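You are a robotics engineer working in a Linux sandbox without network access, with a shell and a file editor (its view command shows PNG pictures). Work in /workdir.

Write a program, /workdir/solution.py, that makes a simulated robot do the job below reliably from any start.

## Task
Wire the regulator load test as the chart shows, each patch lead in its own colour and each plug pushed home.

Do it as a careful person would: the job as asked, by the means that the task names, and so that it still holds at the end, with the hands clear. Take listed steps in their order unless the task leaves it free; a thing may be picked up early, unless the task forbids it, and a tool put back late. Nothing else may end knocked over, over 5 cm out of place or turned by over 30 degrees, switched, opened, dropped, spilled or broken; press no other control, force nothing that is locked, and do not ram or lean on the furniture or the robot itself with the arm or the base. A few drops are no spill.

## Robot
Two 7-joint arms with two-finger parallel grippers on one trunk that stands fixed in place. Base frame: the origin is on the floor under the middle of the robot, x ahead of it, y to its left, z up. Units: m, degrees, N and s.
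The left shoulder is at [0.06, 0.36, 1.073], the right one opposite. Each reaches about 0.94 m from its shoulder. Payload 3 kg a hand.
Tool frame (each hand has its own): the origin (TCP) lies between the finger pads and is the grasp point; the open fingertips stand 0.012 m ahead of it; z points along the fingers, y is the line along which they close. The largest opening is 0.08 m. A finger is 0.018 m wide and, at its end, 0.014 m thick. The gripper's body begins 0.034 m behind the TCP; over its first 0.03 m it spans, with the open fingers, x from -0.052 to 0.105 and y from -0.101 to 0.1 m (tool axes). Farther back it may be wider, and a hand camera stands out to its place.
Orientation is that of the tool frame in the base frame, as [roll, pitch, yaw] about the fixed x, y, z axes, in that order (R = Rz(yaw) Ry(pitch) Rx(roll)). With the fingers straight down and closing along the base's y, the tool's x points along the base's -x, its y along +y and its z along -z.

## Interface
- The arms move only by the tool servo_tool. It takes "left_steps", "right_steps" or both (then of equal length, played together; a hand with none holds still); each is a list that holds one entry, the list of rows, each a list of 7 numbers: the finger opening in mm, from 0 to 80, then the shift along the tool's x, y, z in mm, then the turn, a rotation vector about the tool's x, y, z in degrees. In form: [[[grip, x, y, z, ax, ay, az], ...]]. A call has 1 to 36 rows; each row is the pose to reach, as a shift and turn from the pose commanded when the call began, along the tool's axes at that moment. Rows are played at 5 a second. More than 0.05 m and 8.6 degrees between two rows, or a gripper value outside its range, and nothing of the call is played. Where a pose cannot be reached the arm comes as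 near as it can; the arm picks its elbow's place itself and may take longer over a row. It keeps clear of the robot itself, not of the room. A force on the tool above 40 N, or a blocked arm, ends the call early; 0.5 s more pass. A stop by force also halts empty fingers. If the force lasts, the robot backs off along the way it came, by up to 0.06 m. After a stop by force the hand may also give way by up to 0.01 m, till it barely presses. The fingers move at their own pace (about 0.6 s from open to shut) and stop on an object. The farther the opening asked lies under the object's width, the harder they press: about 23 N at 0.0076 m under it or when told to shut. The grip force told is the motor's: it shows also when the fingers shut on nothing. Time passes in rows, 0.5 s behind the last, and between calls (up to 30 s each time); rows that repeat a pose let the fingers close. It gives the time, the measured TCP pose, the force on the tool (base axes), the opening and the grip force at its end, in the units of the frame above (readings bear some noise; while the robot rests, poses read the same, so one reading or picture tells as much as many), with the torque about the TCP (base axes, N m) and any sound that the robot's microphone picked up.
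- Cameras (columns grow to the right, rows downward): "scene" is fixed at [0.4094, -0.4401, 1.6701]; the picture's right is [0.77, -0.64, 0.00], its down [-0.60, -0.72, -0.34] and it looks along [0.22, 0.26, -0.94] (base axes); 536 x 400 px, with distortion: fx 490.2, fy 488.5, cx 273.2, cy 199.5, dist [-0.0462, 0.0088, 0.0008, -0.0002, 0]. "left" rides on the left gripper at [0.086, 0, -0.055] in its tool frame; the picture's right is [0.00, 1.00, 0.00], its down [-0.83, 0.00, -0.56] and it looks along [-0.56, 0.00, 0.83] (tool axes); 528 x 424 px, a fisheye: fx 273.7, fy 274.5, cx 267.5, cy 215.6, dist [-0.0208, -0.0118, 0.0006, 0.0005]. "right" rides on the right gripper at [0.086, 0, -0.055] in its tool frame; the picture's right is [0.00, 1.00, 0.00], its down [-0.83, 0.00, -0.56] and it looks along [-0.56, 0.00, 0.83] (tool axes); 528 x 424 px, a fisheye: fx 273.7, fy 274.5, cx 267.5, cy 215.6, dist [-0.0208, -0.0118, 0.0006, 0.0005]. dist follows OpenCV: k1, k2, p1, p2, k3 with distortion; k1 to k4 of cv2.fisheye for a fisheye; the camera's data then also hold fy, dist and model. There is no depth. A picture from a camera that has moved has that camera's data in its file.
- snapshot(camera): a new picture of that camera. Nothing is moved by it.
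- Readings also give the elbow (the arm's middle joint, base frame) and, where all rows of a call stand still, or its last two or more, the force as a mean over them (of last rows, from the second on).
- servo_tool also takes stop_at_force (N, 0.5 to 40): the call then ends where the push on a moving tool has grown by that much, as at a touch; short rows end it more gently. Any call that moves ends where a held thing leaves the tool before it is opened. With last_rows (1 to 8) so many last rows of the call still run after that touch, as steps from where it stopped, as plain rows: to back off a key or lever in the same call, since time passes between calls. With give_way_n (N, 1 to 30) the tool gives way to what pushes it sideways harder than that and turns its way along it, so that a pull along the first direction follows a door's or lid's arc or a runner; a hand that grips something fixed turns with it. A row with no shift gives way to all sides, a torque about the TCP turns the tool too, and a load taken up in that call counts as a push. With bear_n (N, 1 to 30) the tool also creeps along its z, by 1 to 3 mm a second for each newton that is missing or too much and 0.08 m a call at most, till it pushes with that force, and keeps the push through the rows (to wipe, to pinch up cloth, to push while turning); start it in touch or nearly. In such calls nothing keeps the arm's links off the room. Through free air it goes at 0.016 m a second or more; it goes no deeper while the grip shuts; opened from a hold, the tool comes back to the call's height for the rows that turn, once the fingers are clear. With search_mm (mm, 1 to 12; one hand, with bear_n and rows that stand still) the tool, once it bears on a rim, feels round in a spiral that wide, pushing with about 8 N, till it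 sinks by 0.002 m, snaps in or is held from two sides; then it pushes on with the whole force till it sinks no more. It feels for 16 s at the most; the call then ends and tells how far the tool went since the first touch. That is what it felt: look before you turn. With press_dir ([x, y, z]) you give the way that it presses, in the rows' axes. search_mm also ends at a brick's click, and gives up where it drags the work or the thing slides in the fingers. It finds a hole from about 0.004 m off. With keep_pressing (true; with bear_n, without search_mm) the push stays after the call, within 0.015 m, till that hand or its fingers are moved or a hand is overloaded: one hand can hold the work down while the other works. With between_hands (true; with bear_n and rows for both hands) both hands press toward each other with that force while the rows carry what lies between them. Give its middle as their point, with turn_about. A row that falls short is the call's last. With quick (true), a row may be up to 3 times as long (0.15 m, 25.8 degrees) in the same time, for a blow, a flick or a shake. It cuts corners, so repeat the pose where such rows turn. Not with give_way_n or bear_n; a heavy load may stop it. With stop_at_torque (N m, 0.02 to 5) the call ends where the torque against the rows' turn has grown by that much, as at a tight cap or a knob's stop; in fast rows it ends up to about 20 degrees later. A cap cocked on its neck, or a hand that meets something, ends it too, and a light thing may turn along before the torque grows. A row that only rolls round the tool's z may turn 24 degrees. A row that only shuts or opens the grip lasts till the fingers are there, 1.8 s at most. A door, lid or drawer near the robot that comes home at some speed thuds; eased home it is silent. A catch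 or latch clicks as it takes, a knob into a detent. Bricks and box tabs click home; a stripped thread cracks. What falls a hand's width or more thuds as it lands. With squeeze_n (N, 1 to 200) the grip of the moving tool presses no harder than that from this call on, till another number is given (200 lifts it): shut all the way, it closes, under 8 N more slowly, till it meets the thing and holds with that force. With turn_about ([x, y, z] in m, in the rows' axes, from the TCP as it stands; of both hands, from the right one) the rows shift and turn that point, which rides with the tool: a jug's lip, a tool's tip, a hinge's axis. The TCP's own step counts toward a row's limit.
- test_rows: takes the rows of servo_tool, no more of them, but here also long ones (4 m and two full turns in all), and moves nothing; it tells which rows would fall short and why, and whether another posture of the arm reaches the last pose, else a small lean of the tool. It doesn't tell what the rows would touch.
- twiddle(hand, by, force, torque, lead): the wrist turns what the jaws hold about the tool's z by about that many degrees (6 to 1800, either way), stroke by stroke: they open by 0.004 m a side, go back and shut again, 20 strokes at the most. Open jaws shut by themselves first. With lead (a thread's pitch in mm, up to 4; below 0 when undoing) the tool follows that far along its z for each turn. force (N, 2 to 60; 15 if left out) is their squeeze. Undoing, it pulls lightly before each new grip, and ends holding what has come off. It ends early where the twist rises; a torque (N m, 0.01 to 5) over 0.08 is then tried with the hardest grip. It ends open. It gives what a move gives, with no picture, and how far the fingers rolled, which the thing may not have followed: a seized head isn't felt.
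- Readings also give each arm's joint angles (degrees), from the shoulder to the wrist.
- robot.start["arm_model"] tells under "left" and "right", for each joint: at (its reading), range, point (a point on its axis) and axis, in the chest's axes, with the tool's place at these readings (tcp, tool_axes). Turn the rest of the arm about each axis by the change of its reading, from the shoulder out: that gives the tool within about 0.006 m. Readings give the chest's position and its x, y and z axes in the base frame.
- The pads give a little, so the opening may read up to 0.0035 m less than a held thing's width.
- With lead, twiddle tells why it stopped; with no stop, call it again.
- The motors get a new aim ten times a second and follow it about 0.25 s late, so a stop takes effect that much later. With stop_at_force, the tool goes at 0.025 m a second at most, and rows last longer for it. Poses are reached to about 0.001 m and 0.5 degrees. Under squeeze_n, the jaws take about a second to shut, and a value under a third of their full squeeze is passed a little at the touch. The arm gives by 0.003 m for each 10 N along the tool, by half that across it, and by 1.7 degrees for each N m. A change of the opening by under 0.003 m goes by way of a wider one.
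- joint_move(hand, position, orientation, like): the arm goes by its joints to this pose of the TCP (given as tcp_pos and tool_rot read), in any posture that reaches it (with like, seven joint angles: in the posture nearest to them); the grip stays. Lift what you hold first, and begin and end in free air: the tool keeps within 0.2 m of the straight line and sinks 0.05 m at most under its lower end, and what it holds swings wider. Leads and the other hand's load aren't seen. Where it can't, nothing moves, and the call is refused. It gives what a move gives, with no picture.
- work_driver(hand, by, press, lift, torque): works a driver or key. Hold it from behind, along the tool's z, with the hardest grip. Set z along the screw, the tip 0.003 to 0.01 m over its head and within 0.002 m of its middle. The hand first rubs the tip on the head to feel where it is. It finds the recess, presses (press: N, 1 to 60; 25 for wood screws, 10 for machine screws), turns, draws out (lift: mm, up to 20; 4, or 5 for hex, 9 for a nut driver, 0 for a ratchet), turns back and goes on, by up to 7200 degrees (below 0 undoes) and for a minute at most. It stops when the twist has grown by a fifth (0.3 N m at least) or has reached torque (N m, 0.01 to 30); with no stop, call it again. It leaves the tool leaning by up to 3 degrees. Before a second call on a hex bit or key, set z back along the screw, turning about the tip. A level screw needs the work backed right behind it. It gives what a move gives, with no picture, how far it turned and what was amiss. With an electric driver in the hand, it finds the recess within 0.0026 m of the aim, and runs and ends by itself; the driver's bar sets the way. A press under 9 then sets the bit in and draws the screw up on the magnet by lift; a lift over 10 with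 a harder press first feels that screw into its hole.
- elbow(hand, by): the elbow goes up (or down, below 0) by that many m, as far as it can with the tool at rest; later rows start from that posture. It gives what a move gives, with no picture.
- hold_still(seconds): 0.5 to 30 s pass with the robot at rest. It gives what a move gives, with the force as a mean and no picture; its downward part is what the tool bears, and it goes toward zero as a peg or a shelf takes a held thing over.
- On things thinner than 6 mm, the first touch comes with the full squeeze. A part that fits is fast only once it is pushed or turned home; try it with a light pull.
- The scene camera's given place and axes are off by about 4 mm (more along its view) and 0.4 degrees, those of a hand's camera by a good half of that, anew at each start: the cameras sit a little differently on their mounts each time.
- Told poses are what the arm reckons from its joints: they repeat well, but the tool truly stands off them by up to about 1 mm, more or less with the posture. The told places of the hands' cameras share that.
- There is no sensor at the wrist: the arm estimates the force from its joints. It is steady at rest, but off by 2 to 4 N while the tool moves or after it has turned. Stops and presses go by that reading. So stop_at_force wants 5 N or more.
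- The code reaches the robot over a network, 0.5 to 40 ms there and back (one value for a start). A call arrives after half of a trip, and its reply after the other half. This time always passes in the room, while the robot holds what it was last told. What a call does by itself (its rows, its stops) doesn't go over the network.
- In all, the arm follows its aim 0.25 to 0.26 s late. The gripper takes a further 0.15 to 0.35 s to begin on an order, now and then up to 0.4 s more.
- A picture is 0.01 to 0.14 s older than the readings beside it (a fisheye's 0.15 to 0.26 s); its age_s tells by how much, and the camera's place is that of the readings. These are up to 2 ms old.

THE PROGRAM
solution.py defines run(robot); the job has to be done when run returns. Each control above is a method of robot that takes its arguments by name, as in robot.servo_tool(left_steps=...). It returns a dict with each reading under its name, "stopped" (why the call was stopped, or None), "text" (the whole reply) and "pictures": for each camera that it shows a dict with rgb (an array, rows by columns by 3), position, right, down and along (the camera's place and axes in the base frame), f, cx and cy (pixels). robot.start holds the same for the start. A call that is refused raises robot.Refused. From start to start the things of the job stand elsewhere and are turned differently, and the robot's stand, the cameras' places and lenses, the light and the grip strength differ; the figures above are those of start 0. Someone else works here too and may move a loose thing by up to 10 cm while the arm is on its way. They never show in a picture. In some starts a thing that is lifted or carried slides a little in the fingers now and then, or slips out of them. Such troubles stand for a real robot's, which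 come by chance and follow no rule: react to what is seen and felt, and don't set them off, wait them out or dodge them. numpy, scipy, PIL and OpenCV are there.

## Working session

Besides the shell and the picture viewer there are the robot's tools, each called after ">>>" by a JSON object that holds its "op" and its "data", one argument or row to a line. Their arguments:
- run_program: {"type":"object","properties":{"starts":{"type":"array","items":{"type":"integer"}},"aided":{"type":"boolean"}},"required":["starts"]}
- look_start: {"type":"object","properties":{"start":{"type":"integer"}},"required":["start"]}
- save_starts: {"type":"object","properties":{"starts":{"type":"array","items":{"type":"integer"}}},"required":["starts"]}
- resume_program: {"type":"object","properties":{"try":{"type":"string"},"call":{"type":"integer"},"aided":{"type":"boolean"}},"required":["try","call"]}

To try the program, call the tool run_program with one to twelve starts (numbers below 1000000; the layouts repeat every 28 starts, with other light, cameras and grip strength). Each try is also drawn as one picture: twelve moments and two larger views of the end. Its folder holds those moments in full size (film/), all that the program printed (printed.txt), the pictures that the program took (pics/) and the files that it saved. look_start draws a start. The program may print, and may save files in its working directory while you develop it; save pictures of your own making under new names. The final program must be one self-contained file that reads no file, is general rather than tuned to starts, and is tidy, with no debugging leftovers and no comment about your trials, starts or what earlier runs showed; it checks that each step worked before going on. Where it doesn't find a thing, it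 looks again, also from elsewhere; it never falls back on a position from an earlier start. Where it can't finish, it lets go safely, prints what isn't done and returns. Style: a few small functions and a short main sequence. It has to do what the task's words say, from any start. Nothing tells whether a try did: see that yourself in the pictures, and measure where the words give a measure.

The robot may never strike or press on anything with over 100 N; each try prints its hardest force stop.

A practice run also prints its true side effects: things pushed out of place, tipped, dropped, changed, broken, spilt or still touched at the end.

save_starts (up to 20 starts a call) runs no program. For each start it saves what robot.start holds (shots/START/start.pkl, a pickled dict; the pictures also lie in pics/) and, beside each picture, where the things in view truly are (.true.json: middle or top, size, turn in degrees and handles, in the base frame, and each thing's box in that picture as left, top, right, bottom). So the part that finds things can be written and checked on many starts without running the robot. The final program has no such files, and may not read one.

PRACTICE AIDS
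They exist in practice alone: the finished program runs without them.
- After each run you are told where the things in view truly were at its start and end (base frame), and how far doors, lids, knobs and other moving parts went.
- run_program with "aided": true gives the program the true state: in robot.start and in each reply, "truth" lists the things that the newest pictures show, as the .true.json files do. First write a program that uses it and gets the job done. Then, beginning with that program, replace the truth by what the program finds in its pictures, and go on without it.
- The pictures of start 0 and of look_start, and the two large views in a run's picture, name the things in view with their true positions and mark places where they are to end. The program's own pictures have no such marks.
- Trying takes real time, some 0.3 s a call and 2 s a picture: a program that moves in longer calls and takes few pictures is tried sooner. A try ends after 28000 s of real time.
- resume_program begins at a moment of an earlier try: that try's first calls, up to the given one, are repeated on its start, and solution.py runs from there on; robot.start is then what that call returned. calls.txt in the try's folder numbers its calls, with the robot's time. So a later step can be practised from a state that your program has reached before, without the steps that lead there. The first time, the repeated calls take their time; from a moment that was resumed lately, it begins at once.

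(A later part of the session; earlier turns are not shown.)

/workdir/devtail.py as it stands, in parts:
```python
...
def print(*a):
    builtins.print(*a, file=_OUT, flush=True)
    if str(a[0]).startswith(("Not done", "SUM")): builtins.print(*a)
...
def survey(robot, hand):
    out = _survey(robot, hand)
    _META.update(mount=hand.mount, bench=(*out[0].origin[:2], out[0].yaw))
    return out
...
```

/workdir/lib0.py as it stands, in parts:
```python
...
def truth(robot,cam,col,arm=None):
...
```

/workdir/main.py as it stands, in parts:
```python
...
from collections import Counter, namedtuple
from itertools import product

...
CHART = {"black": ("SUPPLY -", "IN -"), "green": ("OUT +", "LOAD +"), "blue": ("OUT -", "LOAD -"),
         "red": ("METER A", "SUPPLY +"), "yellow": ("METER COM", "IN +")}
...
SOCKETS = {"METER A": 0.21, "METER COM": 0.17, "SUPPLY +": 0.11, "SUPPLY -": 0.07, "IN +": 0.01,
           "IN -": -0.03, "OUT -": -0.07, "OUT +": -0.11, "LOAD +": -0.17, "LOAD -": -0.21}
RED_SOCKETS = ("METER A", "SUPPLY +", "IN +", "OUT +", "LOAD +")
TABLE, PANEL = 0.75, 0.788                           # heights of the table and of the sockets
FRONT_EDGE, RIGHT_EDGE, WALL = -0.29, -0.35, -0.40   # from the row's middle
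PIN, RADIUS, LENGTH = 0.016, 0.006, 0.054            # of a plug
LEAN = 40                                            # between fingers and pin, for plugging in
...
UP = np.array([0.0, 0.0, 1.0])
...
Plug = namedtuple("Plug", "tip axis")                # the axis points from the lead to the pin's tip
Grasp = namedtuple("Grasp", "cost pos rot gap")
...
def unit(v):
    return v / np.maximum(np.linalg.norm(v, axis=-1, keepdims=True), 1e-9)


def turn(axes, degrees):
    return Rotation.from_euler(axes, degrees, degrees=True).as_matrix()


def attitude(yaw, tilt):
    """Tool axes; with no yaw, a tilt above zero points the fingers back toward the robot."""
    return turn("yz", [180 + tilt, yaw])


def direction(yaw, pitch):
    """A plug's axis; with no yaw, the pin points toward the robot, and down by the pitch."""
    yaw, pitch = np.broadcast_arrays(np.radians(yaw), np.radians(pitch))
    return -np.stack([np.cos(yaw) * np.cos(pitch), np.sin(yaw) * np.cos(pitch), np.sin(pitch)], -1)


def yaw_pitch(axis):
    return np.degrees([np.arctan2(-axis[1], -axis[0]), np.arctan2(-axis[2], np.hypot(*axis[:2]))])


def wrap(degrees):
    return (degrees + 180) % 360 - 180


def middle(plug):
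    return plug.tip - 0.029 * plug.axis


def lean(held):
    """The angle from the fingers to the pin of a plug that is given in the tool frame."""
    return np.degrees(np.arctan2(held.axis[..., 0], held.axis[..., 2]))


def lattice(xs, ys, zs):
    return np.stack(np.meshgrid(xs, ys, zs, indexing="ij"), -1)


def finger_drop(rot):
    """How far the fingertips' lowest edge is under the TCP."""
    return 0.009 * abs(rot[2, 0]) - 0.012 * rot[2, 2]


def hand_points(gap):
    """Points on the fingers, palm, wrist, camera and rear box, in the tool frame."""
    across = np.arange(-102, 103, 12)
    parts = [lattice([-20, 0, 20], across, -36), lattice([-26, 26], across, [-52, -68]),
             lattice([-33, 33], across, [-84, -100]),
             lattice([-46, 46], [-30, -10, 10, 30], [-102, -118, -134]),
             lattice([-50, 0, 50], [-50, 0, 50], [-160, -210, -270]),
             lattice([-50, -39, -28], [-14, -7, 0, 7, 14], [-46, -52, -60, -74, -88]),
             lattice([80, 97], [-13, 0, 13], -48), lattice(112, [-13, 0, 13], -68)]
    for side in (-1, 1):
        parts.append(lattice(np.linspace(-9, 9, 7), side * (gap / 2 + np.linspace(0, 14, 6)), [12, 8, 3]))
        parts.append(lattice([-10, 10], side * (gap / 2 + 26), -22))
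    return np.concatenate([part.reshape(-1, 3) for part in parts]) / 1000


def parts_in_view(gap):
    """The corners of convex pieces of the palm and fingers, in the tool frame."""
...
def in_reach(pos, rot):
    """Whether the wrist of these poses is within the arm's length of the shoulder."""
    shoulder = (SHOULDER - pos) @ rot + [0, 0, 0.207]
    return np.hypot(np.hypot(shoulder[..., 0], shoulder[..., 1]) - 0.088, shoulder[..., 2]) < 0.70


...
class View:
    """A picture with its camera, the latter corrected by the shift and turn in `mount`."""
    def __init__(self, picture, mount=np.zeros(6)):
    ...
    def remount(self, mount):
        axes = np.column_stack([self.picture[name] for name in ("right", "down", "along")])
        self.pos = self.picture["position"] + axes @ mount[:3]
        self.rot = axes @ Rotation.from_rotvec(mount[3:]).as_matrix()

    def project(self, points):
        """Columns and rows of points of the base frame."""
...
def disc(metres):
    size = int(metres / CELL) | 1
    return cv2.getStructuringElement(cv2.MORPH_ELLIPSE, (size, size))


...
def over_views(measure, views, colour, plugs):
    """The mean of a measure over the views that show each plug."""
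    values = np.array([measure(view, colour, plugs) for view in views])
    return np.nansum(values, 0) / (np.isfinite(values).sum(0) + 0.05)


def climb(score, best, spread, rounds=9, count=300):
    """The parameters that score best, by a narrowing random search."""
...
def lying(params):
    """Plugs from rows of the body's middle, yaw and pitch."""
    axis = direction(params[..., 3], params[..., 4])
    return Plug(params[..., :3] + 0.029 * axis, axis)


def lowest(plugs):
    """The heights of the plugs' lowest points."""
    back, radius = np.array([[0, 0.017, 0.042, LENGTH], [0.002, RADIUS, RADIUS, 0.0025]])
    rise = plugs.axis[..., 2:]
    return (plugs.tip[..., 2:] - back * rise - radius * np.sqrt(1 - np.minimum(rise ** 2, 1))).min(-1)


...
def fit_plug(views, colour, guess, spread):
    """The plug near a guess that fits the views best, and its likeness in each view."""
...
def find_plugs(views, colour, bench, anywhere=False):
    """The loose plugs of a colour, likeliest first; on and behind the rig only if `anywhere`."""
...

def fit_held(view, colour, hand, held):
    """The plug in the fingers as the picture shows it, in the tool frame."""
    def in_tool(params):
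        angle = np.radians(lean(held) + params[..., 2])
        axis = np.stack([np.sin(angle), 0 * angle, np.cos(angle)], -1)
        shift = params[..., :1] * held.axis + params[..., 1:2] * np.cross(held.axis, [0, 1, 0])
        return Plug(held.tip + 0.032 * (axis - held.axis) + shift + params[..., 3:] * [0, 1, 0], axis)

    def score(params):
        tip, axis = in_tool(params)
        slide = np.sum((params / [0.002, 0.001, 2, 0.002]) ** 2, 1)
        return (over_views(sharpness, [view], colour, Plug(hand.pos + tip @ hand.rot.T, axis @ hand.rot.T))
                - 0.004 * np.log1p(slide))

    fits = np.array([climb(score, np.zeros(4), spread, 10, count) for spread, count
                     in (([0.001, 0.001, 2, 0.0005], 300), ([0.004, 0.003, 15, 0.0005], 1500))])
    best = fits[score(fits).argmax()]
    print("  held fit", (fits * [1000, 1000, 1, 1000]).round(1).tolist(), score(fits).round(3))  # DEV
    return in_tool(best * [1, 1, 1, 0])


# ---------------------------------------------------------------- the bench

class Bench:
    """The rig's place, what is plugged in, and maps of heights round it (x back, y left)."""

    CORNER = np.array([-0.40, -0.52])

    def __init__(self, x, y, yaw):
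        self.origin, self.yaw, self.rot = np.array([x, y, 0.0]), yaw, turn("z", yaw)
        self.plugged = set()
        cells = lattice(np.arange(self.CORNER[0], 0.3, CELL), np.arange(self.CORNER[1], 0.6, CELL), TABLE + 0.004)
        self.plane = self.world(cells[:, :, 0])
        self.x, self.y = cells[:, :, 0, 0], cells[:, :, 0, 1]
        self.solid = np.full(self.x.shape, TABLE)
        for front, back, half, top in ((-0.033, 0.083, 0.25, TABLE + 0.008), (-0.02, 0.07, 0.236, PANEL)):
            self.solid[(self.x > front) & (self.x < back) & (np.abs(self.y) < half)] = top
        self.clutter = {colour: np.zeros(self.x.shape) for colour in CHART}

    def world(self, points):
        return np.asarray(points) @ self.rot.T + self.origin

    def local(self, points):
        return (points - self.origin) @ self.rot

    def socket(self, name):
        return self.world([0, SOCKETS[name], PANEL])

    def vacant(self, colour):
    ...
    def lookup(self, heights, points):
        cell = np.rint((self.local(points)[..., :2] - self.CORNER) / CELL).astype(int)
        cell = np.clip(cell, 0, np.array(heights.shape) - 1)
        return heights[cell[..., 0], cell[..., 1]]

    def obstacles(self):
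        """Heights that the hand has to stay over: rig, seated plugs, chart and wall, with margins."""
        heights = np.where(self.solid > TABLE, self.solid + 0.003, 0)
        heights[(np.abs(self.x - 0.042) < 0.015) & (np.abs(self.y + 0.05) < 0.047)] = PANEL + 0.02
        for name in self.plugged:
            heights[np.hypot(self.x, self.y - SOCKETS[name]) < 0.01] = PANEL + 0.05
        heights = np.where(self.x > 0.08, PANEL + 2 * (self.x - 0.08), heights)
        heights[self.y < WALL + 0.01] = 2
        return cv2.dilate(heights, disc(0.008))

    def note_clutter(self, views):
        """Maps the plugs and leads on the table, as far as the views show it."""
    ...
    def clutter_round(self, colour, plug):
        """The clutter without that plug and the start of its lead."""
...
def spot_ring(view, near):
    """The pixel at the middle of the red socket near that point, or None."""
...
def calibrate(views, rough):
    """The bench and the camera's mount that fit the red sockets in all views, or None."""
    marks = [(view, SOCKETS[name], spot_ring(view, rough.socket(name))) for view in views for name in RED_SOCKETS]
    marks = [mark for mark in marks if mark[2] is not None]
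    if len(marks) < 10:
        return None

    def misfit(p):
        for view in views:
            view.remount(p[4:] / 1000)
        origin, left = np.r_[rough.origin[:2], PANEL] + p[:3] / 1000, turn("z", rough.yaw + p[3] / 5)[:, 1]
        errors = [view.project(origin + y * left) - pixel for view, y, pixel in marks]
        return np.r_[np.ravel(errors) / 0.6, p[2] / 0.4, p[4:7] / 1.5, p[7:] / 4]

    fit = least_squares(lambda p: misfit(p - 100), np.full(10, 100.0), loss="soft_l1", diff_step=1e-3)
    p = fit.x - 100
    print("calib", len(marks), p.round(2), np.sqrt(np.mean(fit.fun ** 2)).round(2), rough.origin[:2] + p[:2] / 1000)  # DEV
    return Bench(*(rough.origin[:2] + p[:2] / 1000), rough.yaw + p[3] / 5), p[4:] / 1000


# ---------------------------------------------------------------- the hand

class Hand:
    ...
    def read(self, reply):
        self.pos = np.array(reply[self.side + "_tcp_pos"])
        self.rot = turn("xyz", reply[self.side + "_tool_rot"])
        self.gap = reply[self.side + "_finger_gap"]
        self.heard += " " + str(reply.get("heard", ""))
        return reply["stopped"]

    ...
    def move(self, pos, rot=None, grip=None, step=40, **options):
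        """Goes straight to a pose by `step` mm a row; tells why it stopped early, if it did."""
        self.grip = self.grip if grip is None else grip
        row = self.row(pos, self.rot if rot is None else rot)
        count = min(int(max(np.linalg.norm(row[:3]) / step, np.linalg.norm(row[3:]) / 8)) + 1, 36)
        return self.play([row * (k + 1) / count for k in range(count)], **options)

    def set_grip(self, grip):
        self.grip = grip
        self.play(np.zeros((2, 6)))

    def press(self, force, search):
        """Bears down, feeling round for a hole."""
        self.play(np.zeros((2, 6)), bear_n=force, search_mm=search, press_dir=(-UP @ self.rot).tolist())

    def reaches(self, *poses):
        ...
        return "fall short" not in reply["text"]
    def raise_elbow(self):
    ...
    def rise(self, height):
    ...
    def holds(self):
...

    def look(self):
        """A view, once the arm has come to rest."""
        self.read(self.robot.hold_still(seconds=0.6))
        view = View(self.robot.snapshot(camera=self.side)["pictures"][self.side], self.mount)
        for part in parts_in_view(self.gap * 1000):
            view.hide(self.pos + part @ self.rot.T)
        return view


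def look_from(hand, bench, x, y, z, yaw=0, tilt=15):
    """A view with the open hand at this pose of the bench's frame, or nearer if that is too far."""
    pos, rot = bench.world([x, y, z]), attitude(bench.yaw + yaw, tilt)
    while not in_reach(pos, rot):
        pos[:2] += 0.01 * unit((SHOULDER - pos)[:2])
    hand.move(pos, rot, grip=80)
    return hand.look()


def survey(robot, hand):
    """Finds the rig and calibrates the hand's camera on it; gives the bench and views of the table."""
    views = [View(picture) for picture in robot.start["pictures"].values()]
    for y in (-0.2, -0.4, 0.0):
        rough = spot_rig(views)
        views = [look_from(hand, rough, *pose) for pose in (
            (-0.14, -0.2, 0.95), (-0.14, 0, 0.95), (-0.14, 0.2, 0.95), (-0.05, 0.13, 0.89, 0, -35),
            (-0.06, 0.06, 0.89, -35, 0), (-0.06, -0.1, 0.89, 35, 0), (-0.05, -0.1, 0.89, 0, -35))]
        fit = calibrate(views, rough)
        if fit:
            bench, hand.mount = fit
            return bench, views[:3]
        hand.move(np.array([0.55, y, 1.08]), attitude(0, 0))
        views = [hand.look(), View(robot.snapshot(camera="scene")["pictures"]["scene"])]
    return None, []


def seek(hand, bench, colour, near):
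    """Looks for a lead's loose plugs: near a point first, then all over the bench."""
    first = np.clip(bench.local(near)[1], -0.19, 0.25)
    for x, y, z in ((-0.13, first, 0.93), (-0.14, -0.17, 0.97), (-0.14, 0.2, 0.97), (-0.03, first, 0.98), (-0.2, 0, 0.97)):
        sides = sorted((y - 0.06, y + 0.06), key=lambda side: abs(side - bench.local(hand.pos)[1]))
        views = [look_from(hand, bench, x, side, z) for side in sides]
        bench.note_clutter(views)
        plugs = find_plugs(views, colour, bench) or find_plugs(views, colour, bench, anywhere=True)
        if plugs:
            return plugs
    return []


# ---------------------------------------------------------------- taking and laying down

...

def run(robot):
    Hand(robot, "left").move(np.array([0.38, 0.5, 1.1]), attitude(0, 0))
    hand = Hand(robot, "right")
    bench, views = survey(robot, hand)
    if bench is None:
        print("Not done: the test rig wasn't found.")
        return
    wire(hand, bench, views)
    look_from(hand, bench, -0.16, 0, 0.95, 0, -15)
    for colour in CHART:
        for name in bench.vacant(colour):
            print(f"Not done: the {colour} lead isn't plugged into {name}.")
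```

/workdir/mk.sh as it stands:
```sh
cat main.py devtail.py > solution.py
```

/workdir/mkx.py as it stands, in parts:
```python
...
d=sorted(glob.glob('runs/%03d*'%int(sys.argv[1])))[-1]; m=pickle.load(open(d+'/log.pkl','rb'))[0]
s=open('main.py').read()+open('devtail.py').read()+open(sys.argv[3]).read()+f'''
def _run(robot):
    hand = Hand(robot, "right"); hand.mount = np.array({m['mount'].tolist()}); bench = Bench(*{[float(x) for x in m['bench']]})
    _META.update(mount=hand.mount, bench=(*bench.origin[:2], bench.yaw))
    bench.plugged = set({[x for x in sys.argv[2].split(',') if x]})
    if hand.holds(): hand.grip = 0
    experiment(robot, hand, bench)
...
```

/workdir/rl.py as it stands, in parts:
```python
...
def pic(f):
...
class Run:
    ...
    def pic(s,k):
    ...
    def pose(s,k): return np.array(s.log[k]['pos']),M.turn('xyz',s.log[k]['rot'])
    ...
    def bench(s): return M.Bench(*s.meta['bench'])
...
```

View /workdir/v/a.png

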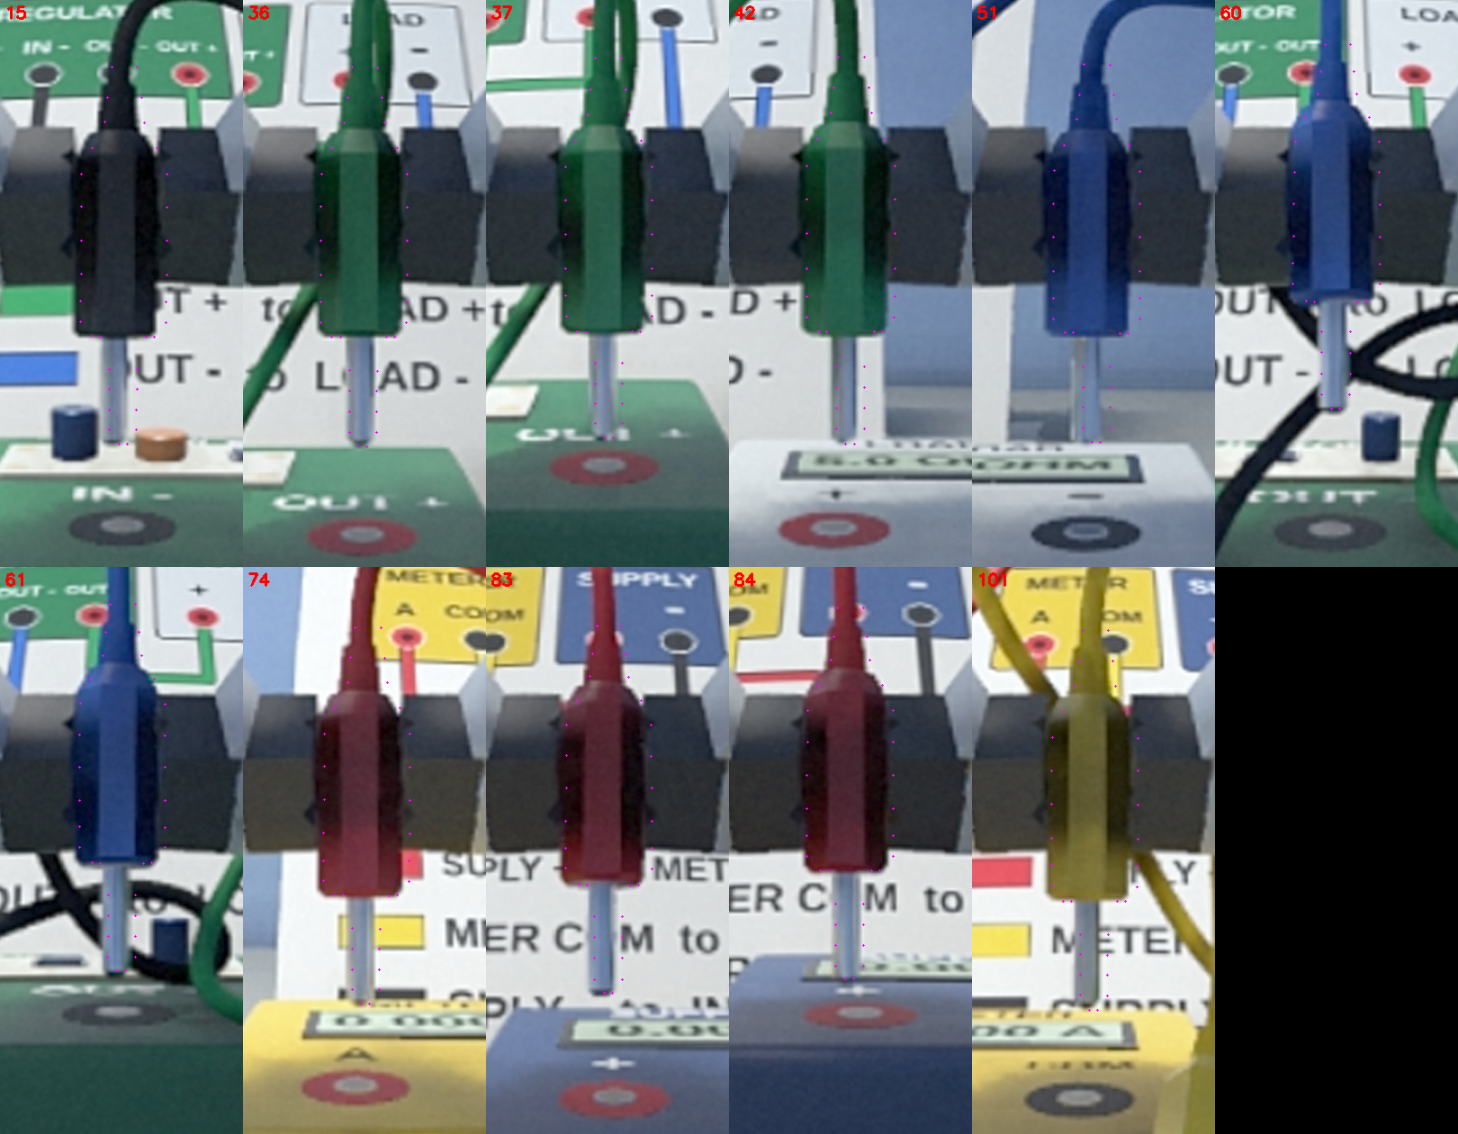

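```bash
cd /workdir && cp main.py main_v1.py && python3 - <<'E'
s=open('main.py').read()
a=s.index("# ---------------------------------------------------------------- taking and laying down")
s=s[:a]+'''# ---------------------------------------------------------------- taking a plug

def in_tool(plug, pos, rot):
    """A plug in the tool frame, once the fingers have shut on it at this pose."""
    axis = unit(plug.axis @ rot * [1, 0, 1])
    return Plug((middle(plug) - pos) @ rot * [1, 0, 1] + MIDDLE * axis, axis)


def hold(angle, ahead, out):
    """A plug in the tool frame at this lean, its middle ahead of the TCP and out toward the fingertips."""
    axis = turn("y", angle)[:, 2]
    return Plug((MIDDLE + ahead) * axis + out * np.sign(angle) * np.cross(axis, [0, 1, 0]), axis)


def grasp_place(plug, rot, ahead=0.0, deeper=0.0):
    """The TCP's place for taking a plug with the very fingertips, so that the hand can lean over it."""
    angle = lean(Plug(None, plug.axis @ rot))
    held = hold(angle, ahead + np.interp(abs(angle), (LEAN, 140), (0.005, -0.007)),
                np.interp(abs(angle), (LEAN, 70, 90, 110), (0.0086, 0.0115, 0.0105, 0.0115)) - deeper)
    pos = middle(plug) - rot @ middle(held)
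    pos[..., 2] = np.maximum(pos[..., 2], TABLE + finger_drop(rot))
    return pos


def crowding(bench, clutter, points):
    """How deep, in mm summed over the points, the hand reaches into plugs and leads."""
    return 1000 * np.maximum(bench.lookup(clutter, points) - points[..., 2], 0).sum(-1)


def grasps(bench, colour, plug):
    """The ways to take a plug that keep the hand off the rig, best first."""
    obstacles, clutter, free = bench.obstacles(), bench.clutter_round(colour, plug), []
    for yaw, tilt in product(wrap(yaw_pitch(plug.axis)[0] + np.arange(0, 360, 15)), range(-40, 91 - LEAN, 10)):
        rot = attitude(yaw, tilt)
        angle, skew = lean(Plug(None, plug.axis @ rot)), np.arcsin(min(abs(plug.axis @ rot[:, 1]), 1))
        if not (-110 < yaw < 170 and LEAN - 8 < abs(angle) < 125 and skew < 1.06):
            continue
        cost = 3 * skew + abs(abs(angle) - LEAN) / 50 + 3 * (angle < 0) + skew * abs(abs(angle) - 90) / 15
        for ahead, play in product((0, -0.005, 0.005), (10, 6)):
            pos, gap = grasp_place(plug, rot, ahead, 0.005 * min(skew, 0.5)), 12 / np.cos(skew) + 18 * np.tan(skew) + play
            points = pos + np.vstack([hand_points(round(gap)), hand_points(14)]) @ rot.T
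            if in_reach(pos, rot) and np.all(points[:, 2] > bench.lookup(obstacles, points)):
                free.append(Grasp(cost + 150 * abs(ahead) + (10 - play) / 20 + crowding(bench, clutter, points) / 15,
                                  pos, rot, gap))
    return sorted(free, key=lambda grasp: grasp.cost)


def best_grasp(hand, bench, colour, plug):
    options = grasps(bench, colour, plug)
    return next((g for g in options[:4] + options[4::6] if hand.reaches((g.pos + 0.06 * UP, g.rot), (g.pos, g.rot))), None)


def look_closely(hand, bench, colour, plug, grasp):
    """Measures a plug from beside and from over its grasp; None if it is no longer there."""
    aside = grasp.rot[:, 1] * np.sign(grasp.rot[:, 1] @ (bench.world([-0.3, -0.1, TABLE]) - grasp.pos))
    hand.move(grasp.pos + 0.1 * aside + 0.085 * UP, grasp.rot, grip=4)
    views = [hand.look()]
    hand.move(grasp.pos + 0.07 * UP, grasp.rot, grip=45)
    hand.move(grasp.pos + 0.025 * UP, grasp.rot, step=20)
    views.append(hand.look())
    plug, scores = fit_plug(views, colour, plug, 0.003)
    print("  close", colour, scores.round(2), middle(plug).round(4), yaw_pitch(plug.axis).round(1))  # DEV
    if not np.all(scores > 0.35):
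        return None
    yaw, pitch = yaw_pitch(plug.axis)
    if abs(pitch) < 4 and middle(plug)[2] < TABLE + RADIUS + 0.0015:
        sight = middle(plug) - views[1].pos
        plug = lying(np.r_[views[1].pos + sight * (TABLE + RADIUS - views[1].pos[2]) / sight[2], yaw, 0])
    return plug


def close_on(hand, plug, grasp):
    """Lowers the fingers round a plug and shuts them, once more and lower if they miss it."""
    hand.move(grasp.pos + 0.016 * UP, grasp.rot, grip=grasp.gap, step=4)
    for pos in (grasp.pos, grasp.pos - 0.004 * UP):
        touch = pos[2] - finger_drop(grasp.rot) < TABLE + 0.001
        stopped = hand.move(pos - 0.004 * touch * UP, grasp.rot, step=3, stop_at_force=8)
        if hand.pos[2] > grasp.pos[2] + 0.003:
            break
        hand.set_grip(0)
        if hand.holds():
            gauge = hand.pos[2] - finger_drop(hand.rot) - TABLE
            return in_tool(plug, hand.pos - gauge * UP * bool(touch and stopped and gauge < 0.001), hand.rot)
        hand.set_grip(grasp.gap)
        if touch:
            break
    return None


def pick(hand, bench, colour, plug):
    """Takes a plug and gives its place in the tool frame, ready for plugging in; None if the hand is empty."""
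    for _ in range(3):
        grasp = best_grasp(hand, bench, colour, plug)
        if grasp is None:
            break
        print("  grasp cost %.2f" % grasp.cost, grasp.pos.round(4), "gap", round(grasp.gap), "lean", round(lean(in_tool(plug, grasp.pos, grasp.rot))), "tilt", round(np.degrees(np.arcsin(grasp.rot[2, 0]))))  # DEV
        row = hand.row(grasp.pos + 0.025 * UP, grasp.rot)
        if np.linalg.norm(row[:3]) < 15 and np.linalg.norm(row[3:]) < 22:
            held = close_on(hand, plug, grasp)
            if held and plug.axis[2] == 0 and abs(lean(held) - LEAN) < 2 and abs(plug.axis @ hand.rot[:, 1]) < 0.1:
                return held
            if held:
                return lean_over(hand, bench, colour, held, plug)
            break
        hand.rise(grasp.pos[2] + 0.085)
        plug = look_closely(hand, bench, colour, plug, grasp)
        if plug is None:
            break
    hand.rise(0.87)
    return None


def clear_places(bench, colour, plug):
    """Places on the table where the hand can lean over a plug, best first."""
    anchors = [bench.socket(name) for name in CHART[colour] if name in bench.plugged]
    obstacles, own = cv2.dilate(bench.obstacles(), disc(0.01)), bench.clutter[colour]
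    own[own < TABLE + 0.01] = 0
    clutter = cv2.dilate(bench.clutter_round(colour, plug), disc(0.012))
    spots = bench.world(lattice(np.arange(FRONT_EDGE + 0.05, -0.1, 0.012), np.arange(-0.25, 0.3, 0.012),
                                TABLE + RADIUS).reshape(-1, 3))
    places = []
    for yaw in bench.yaw + np.array([0, -15, 15, -30, 30, -45, 45]):
        axis, rot = direction(yaw, 0), attitude(yaw, 90 - LEAN)
        pos = grasp_place(Plug(spots + MIDDLE * axis, axis), rot)
        points = pos[:, None] + hand_points(14) @ rot.T
        bed = spots[:, None] + np.arange(-0.04, 0.03, 0.002)[:, None] * axis - RADIUS * UP
        cost = (np.log1p(crowding(bench, clutter, points) + crowding(bench, clutter, bed)) / 50
                + np.linalg.norm(spots - middle(plug), axis=1) / 2 + abs(yaw - bench.yaw) / 2000)
        fits = in_reach(pos, rot) & np.all(points[..., 2] > bench.lookup(obstacles, points), 1)
        for anchor in anchors:
            lead = (spots - 0.025 * axis - anchor)[:, :2]
            fits &= np.linalg.norm(lead, axis=1) < 0.19
            cost += 0.1 * (1 - unit(lead) @ axis[:2])
        places += [(c, Plug(spot + MIDDLE * axis, axis)) for c, spot in zip(cost[fits], spots[fits])]
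    return [place for _, place in sorted(places, key=lambda item: item[0])]


def laying_pose(held, place):
    """The pose that lays the held plug on a place, as flat as the hand can."""
    yaw, angle = yaw_pitch(place.axis)[0], lean(held)
    if angle < -20:
        rot = attitude(min(yaw + 180, 170), np.clip(-90 - angle, -25, 90 - LEAN))
    else:
        rot = attitude(yaw, np.clip(90 - angle, -25, 90 - LEAN))
    plug = Plug(rot @ held.tip, rot @ held.axis)
    pos = middle(place) - middle(plug)
    pos[2] = TABLE + 0.0005 + max(-lowest(plug), finger_drop(rot))
    return pos, rot


def set_on_table(hand, bench, colour, held, origin):
    """Brings the held plug down on a clear place near its origin."""
    hand.rise(min(hand.pos[2] + 0.04, 0.87))
    poses = [laying_pose(held, place) for place in clear_places(bench, colour, origin)[:200:8]]
    pos, rot = next((pose for pose in poses if hand.reaches((pose[0] + 0.05 * UP, pose[1]), pose)),
                    laying_pose(held, origin))
    print("  lay", pos.round(3), Rotation.from_matrix(rot).as_euler("xyz", degrees=True).round())  # DEV
    hand.move(np.r_[pos[:2], hand.pos[2]], step=25)
    hand.move(pos + 0.025 * UP, rot, step=20)
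    hand.move(pos, rot, step=5, stop_at_force=10)


def let_go(hand):
    hand.set_grip(22)
    hand.rise(0.87)


def lean_over(hand, bench, colour, held, origin):
    """Holds the plug lightly on the table while the hand leans over its lead; gives the new hold.

    A plug that is held the wrong way round is only laid there.
    """
    set_on_table(hand, bench, colour, held, origin)
    if lean(held) < 0 or not hand.holds():
        return let_go(hand)
    yaw = yaw_pitch(hand.rot @ held.axis)[0]
    rot = attitude(yaw, 90 - LEAN)
    spot = (hand.pos + hand.rot @ middle(held))[:2]
    pos = grasp_place(lying(np.r_[spot, TABLE + RADIUS, yaw, 0]), rot)
    hand.squeeze(3)
    hand.move(pos, rot, step=1)
    hand.move(pos - 0.004 * UP, rot, step=2, stop_at_force=8)
    hand.squeeze(200)
    needed = np.interp(lean(held), (LEAN, 70, 90, 120), (0.0086, 0.0117, 0.012, 0.015))
    raised = max(needed - held.tip @ np.cross(held.axis, [0, 1, 0]), 0) + max(hand.pos[2] - pos[2] - 0.001, 0)
    plug = lying(np.r_[spot, TABLE + RADIUS + raised, yaw, -np.degrees(np.arctan(raised / 0.014))])
    return in_tool(plug, hand.pos, hand.rot)


# ---------------------------------------------------------------- plugging in

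def over_socket(bench, name, held, height, before=0.0):
    """The pose that holds the plug upright, its tip this far over and before a socket."""
    rot = attitude(bench.yaw, -min(lean(held), LEAN + 1))
    return bench.socket(name) + bench.rot @ [-before, 0, height] - rot @ held.tip, rot


def depth(hand, held):
    return PANEL - (hand.pos + hand.rot @ held.tip)[2]


def find_hole(hand, bench, name, held, before):
    """Lowers the pin gently and feels for the socket; tells whether it went in."""
    for height in (0.005, 0.003):
        hand.move(*over_socket(bench, name, held, height, before), step=5)
    hand.heard = ""
    hand.move(*over_socket(bench, name, held, -0.009, before), step=2.5, stop_at_force=9)
    print("  depth", round(depth(hand, held) * 1000, 1))  # DEV
    if -0.003 < depth(hand, held) < 0.005:
        hand.press(6, 5)
        print("  searched", round(depth(hand, held) * 1000, 1))  # DEV
    return depth(hand, held) > 0.005


def push(hand, held):
    """Pushes the plug down its socket; tells whether it snapped home."""
    hand.move(hand.pos - (PIN + 0.009 - depth(hand, held)) * UP, step=2.5, stop_at_force=26)
    print("  pushed", round(depth(hand, held) * 1000, 1), hand.heard, (hand.pos + hand.rot @ held.tip).round(4))  # DEV
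    return "snap" in hand.heard


def push_afresh(hand, bench, name, sunk):
    """Lets a plug that stands in its socket right itself, grips it fully and pushes it home."""
    held = hold(LEAN - 8, 0.005, 0.002)
    hand.set_grip(20)
    for _ in range(2):
        hand.move(*over_socket(bench, name, held, -sunk), step=10)
    hand.set_grip(0)
    return hand.holds() and push(hand, held)


def plug_in(hand, bench, colour, name, held):
    """Carries the held plug to its socket and seats it; gives the plug if it is still in the hand."""
    hand.rise(0.82)
    here = bench.local(hand.pos)
    hand.move(bench.world([min(here[0], -0.12), np.clip(here[1], -0.25, 0.25), 0.84]), attitude(bench.yaw, 10), step=25)
    hand.move(over_socket(bench, name, held, 0.025, 0.13)[0], attitude(bench.yaw, -10), step=25)
    hand.move(*over_socket(bench, name, held, 0.015), step=20)
    for before in (0, -0.003, 0.003):
        if not hand.holds():
            break
        held = fit_held(hand.look(masked=False), colour, hand, held)
        if abs(lean(held) - LEAN) > 20 or held.tip @ held.axis < 0.026:
            break
        if not hand.reaches(over_socket(bench, name, held, -PIN)):
            hand.raise_elbow()
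        if find_hole(hand, bench, name, held, before):
            if push(hand, held) or push_afresh(hand, bench, name, min(depth(hand, held), 0.012)):
                bench.plugged.add(name)
                hand.set_grip(20)
                hand.move(hand.pos + bench.rot @ [-0.045, 0, 0.03], step=12)
                hand.look()  # DEV
                break
            held = hold(LEAN - 8, 0.005, 0.002)
        hand.move(hand.pos + (depth(hand, held) + 0.015) * UP, step=8)
    hand.move(bench.world([-0.11, SOCKETS[name], 0.87]), attitude(bench.yaw, -20), step=25)
    return held if hand.holds() else None


def socket_for(bench, colour, plug, plugs):
    """The left plug of a lead goes to its left socket, so that the lead isn't twisted."""
    vacant = bench.vacant(colour)
    left = np.cross(sum(p.axis for p in plugs), UP)
    return vacant[0] if all(middle(plug) @ left >= middle(p) @ left for p in plugs) else vacant[-1]


def advance(hand, bench, colour, places):
    """Takes one loose plug of a lead and plugs it in or lays it better; tells whether it went in."""
    plugs = seek(hand, bench, colour, places[colour])
    ranked = [(options[0].cost, k) for k, plug in enumerate(plugs) if (options := grasps(bench, colour, plug))]
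    print(colour, "ranked", np.round(ranked, 2).tolist(), [(bench.local(middle(p)).round(3).tolist(), yaw_pitch(p.axis).round().tolist()) for p in plugs])  # DEV
    if not ranked:
        return False
    plug = plugs[min(ranked)[1]]
    name, places[colour] = socket_for(bench, colour, plug, plugs), middle(plug)
    held = pick(hand, bench, colour, plug)
    if held:
        held, places[colour] = plug_in(hand, bench, colour, name, held), bench.socket(name)
    if held:
        set_on_table(hand, bench, colour, held, plug)
        let_go(hand)
    print("==", colour, name, name in bench.plugged)  # DEV
    return name in bench.plugged


def wire(hand, bench, views):
    """Works through the leads; one that keeps failing waits till the others have had their turn."""
    bench.note_clutter(views)
    places = {colour: np.mean([middle(plug) for plug in find_plugs(views, colour, bench)] or [bench.origin], 0)
              for colour in CHART}
    setbacks = Counter()
    while todo := [colour for colour in CHART if bench.vacant(colour) and setbacks[colour] < 3]:
        colour = min(todo, key=lambda lead: setbacks[lead] // 4)
        went_in = advance(hand, bench, colour, places)
        setbacks[colour] = 0 if went_in else setbacks[colour] + 1


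'''+s[s.index("def run(robot):"):]
s=s.replace("PIN, RADIUS, LENGTH = 0.016, 0.006, 0.054            # of a plug","PIN, MIDDLE, LENGTH = 0.016, 0.029, 0.054            # along a plug, from its tip\nRADIUS = 0.006")
s=s.replace("plug.tip - 0.029 * plug.axis","plug.tip - MIDDLE * plug.axis").replace("+ 0.029 * axis","+ MIDDLE * axis")
s=s.replace("def hand_points(gap):","@cache\ndef hand_points(gap):").replace("from itertools import product","from functools import cache\nfrom itertools import product")
s=s.replace('''    def look(self):''','''    def look(self, masked=True):''').replace("for part in parts_in_view(self.gap * 1000):","for part in parts_in_view(self.gap * 1000) if masked else []:")
s=s.replace('''    def press(self, force, search):''','''    def squeeze(self, force):
        self.play(np.zeros((3, 6)), squeeze_n=force)

    def press(self, force, search):''')
s=s.replace("heights = np.where(self.solid > TABLE, self.solid + 0.003, 0)","heights = self.solid + np.where(self.solid > TABLE, 0.003, -0.001)")
s=s.replace("< 0.01] = PANEL + 0.05","< 0.007] = PANEL + 0.044")
# instruments fitted one by one
s=s.replace('''    def __init__(self, x, y, yaw):
        self.origin, self.yaw, self.rot = np.array([x, y, 0.0]), yaw, turn("z", yaw)
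''','''    def __init__(self, x, y, yaw, shifts=np.zeros((4, 2))):
        self.origin, self.yaw, self.rot = np.array([x, y, 0.0]), yaw, turn("z", yaw)
        self.shifts = shifts
''')
s=s.replace('''        return self.world([0, SOCKETS[name], PANEL])
''','''        return self.world(on_rig(name, self.shifts))
''')
s=s.replace('''class Bench:''','''def on_rig(name, shifts):
    """A socket's place in the rig's frame, with the instruments shifted from their usual places."""
    x, y = shifts[INSTRUMENTS[name.split()[0]]]
    return np.array([x, y + SOCKETS[name], PANEL])


class Bench:''')
s=s.replace('''RED_SOCKETS = (''','''INSTRUMENTS = {"METER": 0, "SUPPLY": 1, "IN": 2, "OUT": 2, "LOAD": 3}
RED_SOCKETS = (''',1)
a=s.index("    marks = [(view, SOCKETS[name]"); b=s.index("# ---------------------------------------------------------------- the hand")
s=s[:a]+'''    marks = [(view, name, spot_ring(view, rough.socket(name))) for view in views for name in RED_SOCKETS]
    marks = [mark for mark in marks if mark[2] is not None]
    if len(marks) < 10:
        return None

    def misfit(p):
        for view in views:
            view.remount(p[4:10] / 1000)
        origin, rot, shifts = rough.origin + p[:3] / 1000, turn("z", rough.yaw + p[3] / 5), p[10:].reshape(4, 2) / 1000
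        errors = [view.project(origin + rot @ on_rig(name, shifts)) - pixel for view, name, pixel in marks]
        return np.r_[np.ravel(errors) / 0.6, p[2] / 0.4, p[4:7] / 1.5, p[7:10] / 4, p[10:] / np.tile([0.7, 2], 4)]

    fit = least_squares(lambda p: misfit(p - 100), np.full(18, 100.0), loss="soft_l1", diff_step=1e-3)
    p = fit.x - 100
    print("calib", len(marks), p.round(1).tolist(), np.sqrt(np.mean(fit.fun ** 2)).round(2), rough.origin[:2] + p[:2] / 1000)  # DEV
    x, y = rough.origin[:2] + p[:2] / 1000
    return Bench(x, y, rough.yaw + p[3] / 5, p[10:].reshape(4, 2) / 1000), p[4:10] / 1000


'''+s[b:]
s=s.replace("def look_from(hand, bench, x, y, z, yaw=0, tilt=15):","def look_from(hand, bench, x, y, z, yaw=0, tilt=5):")
s=s.replace("(-0.14, -0.2, 0.95), (-0.14, 0, 0.95), (-0.14, 0.2, 0.95)","(-0.15, -0.2, 0.95), (-0.15, 0, 0.95), (-0.15, 0.2, 0.95)")
s=s.replace("((-0.13, first, 0.93),","((-0.13, first, 0.94),")
open('main.py','w').write(s)
s=open('devtail.py').read()
s=s.replace("out[0].yaw))","out[0].yaw, out[0].shifts))")
open('devtail.py','w').write(s)
s=open('mkx.py').read()
s=s.replace("Bench(*{[float(x) for x in m['bench']]})","Bench(*{[float(x) for x in m['bench'][:3]]}, np.array({m['bench'][3].tolist()}))").replace("bench.yaw))","bench.yaw, bench.shifts))")
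open('mkx.py','w').write(s)
E
cat > t4.py <<'E'
"""Offline check of fit_held: tip errors against the truth."""
from rl import *
import sys, builtins
M.print=lambda *a: None
E=[]
for n in sys.argv[1].split(','):
  r=Run(n)
  for k,l in enumerate(r.log):
    if 'held' not in l or not l['truth']: continue
    v=M.View(r.pic(k),r.meta['mount']); p,R=r.pose(k)
    class H: pos=p; rot=R
    t=min([t for t in l['truth'] if t['name']==l['colour']+' patch plug'],key=lambda t:np.linalg.norm(np.array(t['centre'])-p))
    tip=np.array(t['centre'])+0.027*M.direction(0,90-t['tilt'])
    h0=M.Plug(*l['held']); h=M.fit_held(v,l['colour'],H,h0)
    e0=(p+R@h0.tip-tip)*1000; e=(p+R@h.tip-tip)*1000; tl=M.lean(M.Plug(0,M.direction(0,90-t['tilt'])@R))
    E.append(np.r_[e0,M.lean(h0)-tl,e,M.lean(h)-tl])
    if len(sys.argv)>2 or abs(e).max()>3: print(n,k,l['colour'],E[-1].round(1))
np.set_printoptions(suppress=True); print(len(E),'median',np.median(E,0).round(1),'sd',np.std(E,0).round(1))
E
python3 t4.py 9 v
```

```text
9 15 black [ 0.1 -0.1  2.  -0.7  0.3 -0.1 -0.   1.1]
9 36 green [ 1.1  0.5  1.4 -2.   3.1  0.5  0.6 -3.7]
9 37 green [  1.5   0.1  -0.8  -2.3  17.6   0.1   1.4 -25.5]
9 42 green [ 1.8  0.4  0.6 -1.9  3.2  0.4 -0.2 -2.5]
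9 51 blue [ 0.8 -0.4  1.1 -2.   1.3 -0.4 -0.2 -2.2]
9 60 blue [ 2.4  0.1 -3.5 -9.4  4.4  0.1 -1.2 -6.1]
9 61 blue [ 1.   0.3 -1.7 -0.1  0.8  0.3 -0.   0.2]
9 74 red [ 0.5  0.2  0.7 -1.7 -0.8  0.2 -0.1  1.2]
9 83 red [ 2.5 -0.3 -1.8 -8.8  6.  -0.3 -0.4 -7.3]
9 84 red [ 0.2  0.1 -2.1 -1.9  5.1  0.1 -0.2 -4.5]
9 101 yellow [ 1.  -0.6  1.4 -1.1  2.8 -0.6 -0.2  1.8]
11 median [ 1.   0.1  0.6 -1.9  3.1  0.1 -0.2 -2.5] sd [0.8 0.3 1.7 3.  4.7 0.3 0.6 7.3]
```

```bash
cd /workdir && python3 - <<'E'
s=open('main.py').read()
a=s.index("def fit_held("); b=s.index("# ---------------------------------------------------------------- the bench")
s=s[:a]+'''def fit_held(view, colour, hand, held):
    """The plug in the fingers as the picture shows it: slid along its axis, or clearly turned."""
    def shifted(params):
        angle = np.radians(lean(held) + params[..., 2])
        axis = np.stack([np.sin(angle), 0 * angle, np.cos(angle)], -1)
        shift = params[..., :1] * held.axis + params[..., 1:2] * np.cross(held.axis, [0, 1, 0])
        return Plug(held.tip + 0.032 * (axis - held.axis) + shift + params[..., 3:] * [0, 1, 0], axis)

    def score(params, scale):
        tip, axis = shifted(params)
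        return (over_views(sharpness, [view], colour, Plug(hand.pos + tip @ hand.rot.T, axis @ hand.rot.T))
                - 0.004 * np.sum((params / scale) ** 2, 1))

    fits = []
    for scale, handicap in (([0.004, 0.0001, 0.2, 0.0015], 0), ([0.004, 0.0015, 25, 0.0015], 0.04)):
        best = climb(partial(score, scale=scale), np.zeros(4), scale, 10, 1000)
        fits.append((score(best[None], scale)[0] - handicap, best))
    print("  held fit", [(round(float(f[0]), 3), (f[1] * [1000, 1000, 1, 1000]).round(1).tolist()) for f in fits])  # DEV
    return shifted(max(fits, key=lambda fit: fit[0])[1] * [1, 1, 1, 0])


'''+s[b:]
s=s.replace("import cache","import cache, partial")
open('main.py','w').write(s)
E
sed -i 's/^M.print=lambda \*a: None/if len(sys.argv)<4: M.print=lambda *a: None/' t4.py; python3 t4.py 9 v v; sh mk.sh
```

```text
  held fit [(0.632, [1.9, -0.0, 0.0, 1.2]), (0.598, [1.4, 0.2, 10.9, 1.2])]
9 15 black [ 0.1 -0.1  2.  -0.7  0.1 -0.1  0.1 -0.7]
  held fit [(0.528, [0.8, 0.0, -0.0, 0.5]), (0.503, [0.9, 0.8, -2.8, 0.6])]
9 36 green [ 1.1  0.5  1.4 -2.   1.2  0.5  0.6 -2. ]
  held fit [(0.487, [-0.8, 0.0, 0.0, 1.0]), (0.482, [-0.0, 1.4, -24.5, 1.0])]
9 37 green [ 1.5  0.1 -0.8 -2.3  1.5  0.1 -0.1 -2.2]
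  held fit [(0.583, [0.7, 0.0, -0.0, 0.9]), (0.55, [0.8, 0.9, -0.6, 0.9])]
9 42 green [ 1.8  0.4  0.6 -1.9  1.8  0.4 -0.1 -1.9]
  held fit [(0.51, [1.2, -0.0, -0.0, 1.4]), (0.472, [1.3, 0.2, -1.3, 1.4])]
9 51 blue [ 0.8 -0.4  1.1 -2.   0.8 -0.4 -0.1 -2. ]
  held fit [(0.507, [-2.2, 0.0, 0.0, 0.9]), (0.505, [-2.5, 2.0, 9.9, 0.9])]
9 60 blue [ 2.4  0.1 -3.5 -9.4  2.5  0.1 -1.3 -9.4]
  held fit [(0.605, [-1.6, 0.0, -0.0, 0.9]), (0.574, [-1.4, 0.2, -4.6, 0.9])]
9 61 blue [ 1.   0.3 -1.7 -0.1  1.1  0.3 -0.1 -0.1]
  held fit [(0.561, [1.0, -0.0, 0.1, 0.9]), (0.53, [0.8, -0.0, 5.3, 0.9])]
9 74 red [ 0.5  0.2  0.7 -1.7  0.4  0.2 -0.3 -1.6]
  held fit [(0.499, [-1.3, 0.0, -0.0, 1.0]), (0.484, [-1.2, 1.7, 2.0, 0.9])]
9 83 red [ 2.5 -0.3 -1.8 -8.8  2.5 -0.3 -0.6 -8.8]
  held fit [(0.509, [-1.5, 0.0, 0.0, 0.6]), (0.503, [-2.0, 2.5, -2.5, 0.6])]
9 84 red [ 0.2  0.1 -2.1 -1.9  0.3  0.1 -0.6 -1.9]
  held fit [(0.531, [1.1, 0.0, 0.0, 0.8]), (0.5, [1.6, 2.2, 3.1, 0.9])]
9 101 yellow [ 1.  -0.6  1.4 -1.1  1.  -0.6  0.3 -1.1]
11 median [ 1.   0.1  0.6 -1.9  1.1  0.1 -0.1 -1.9] sd [0.8 0.3 1.7 3.  0.8 0.3 0.5 3. ]
```

```bash
cd /workdir && sed -i 's/0.0015\], 0.04))/0.0015], 0.07))/' main.py && sh mk.sh
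```

```text
(no output)
```

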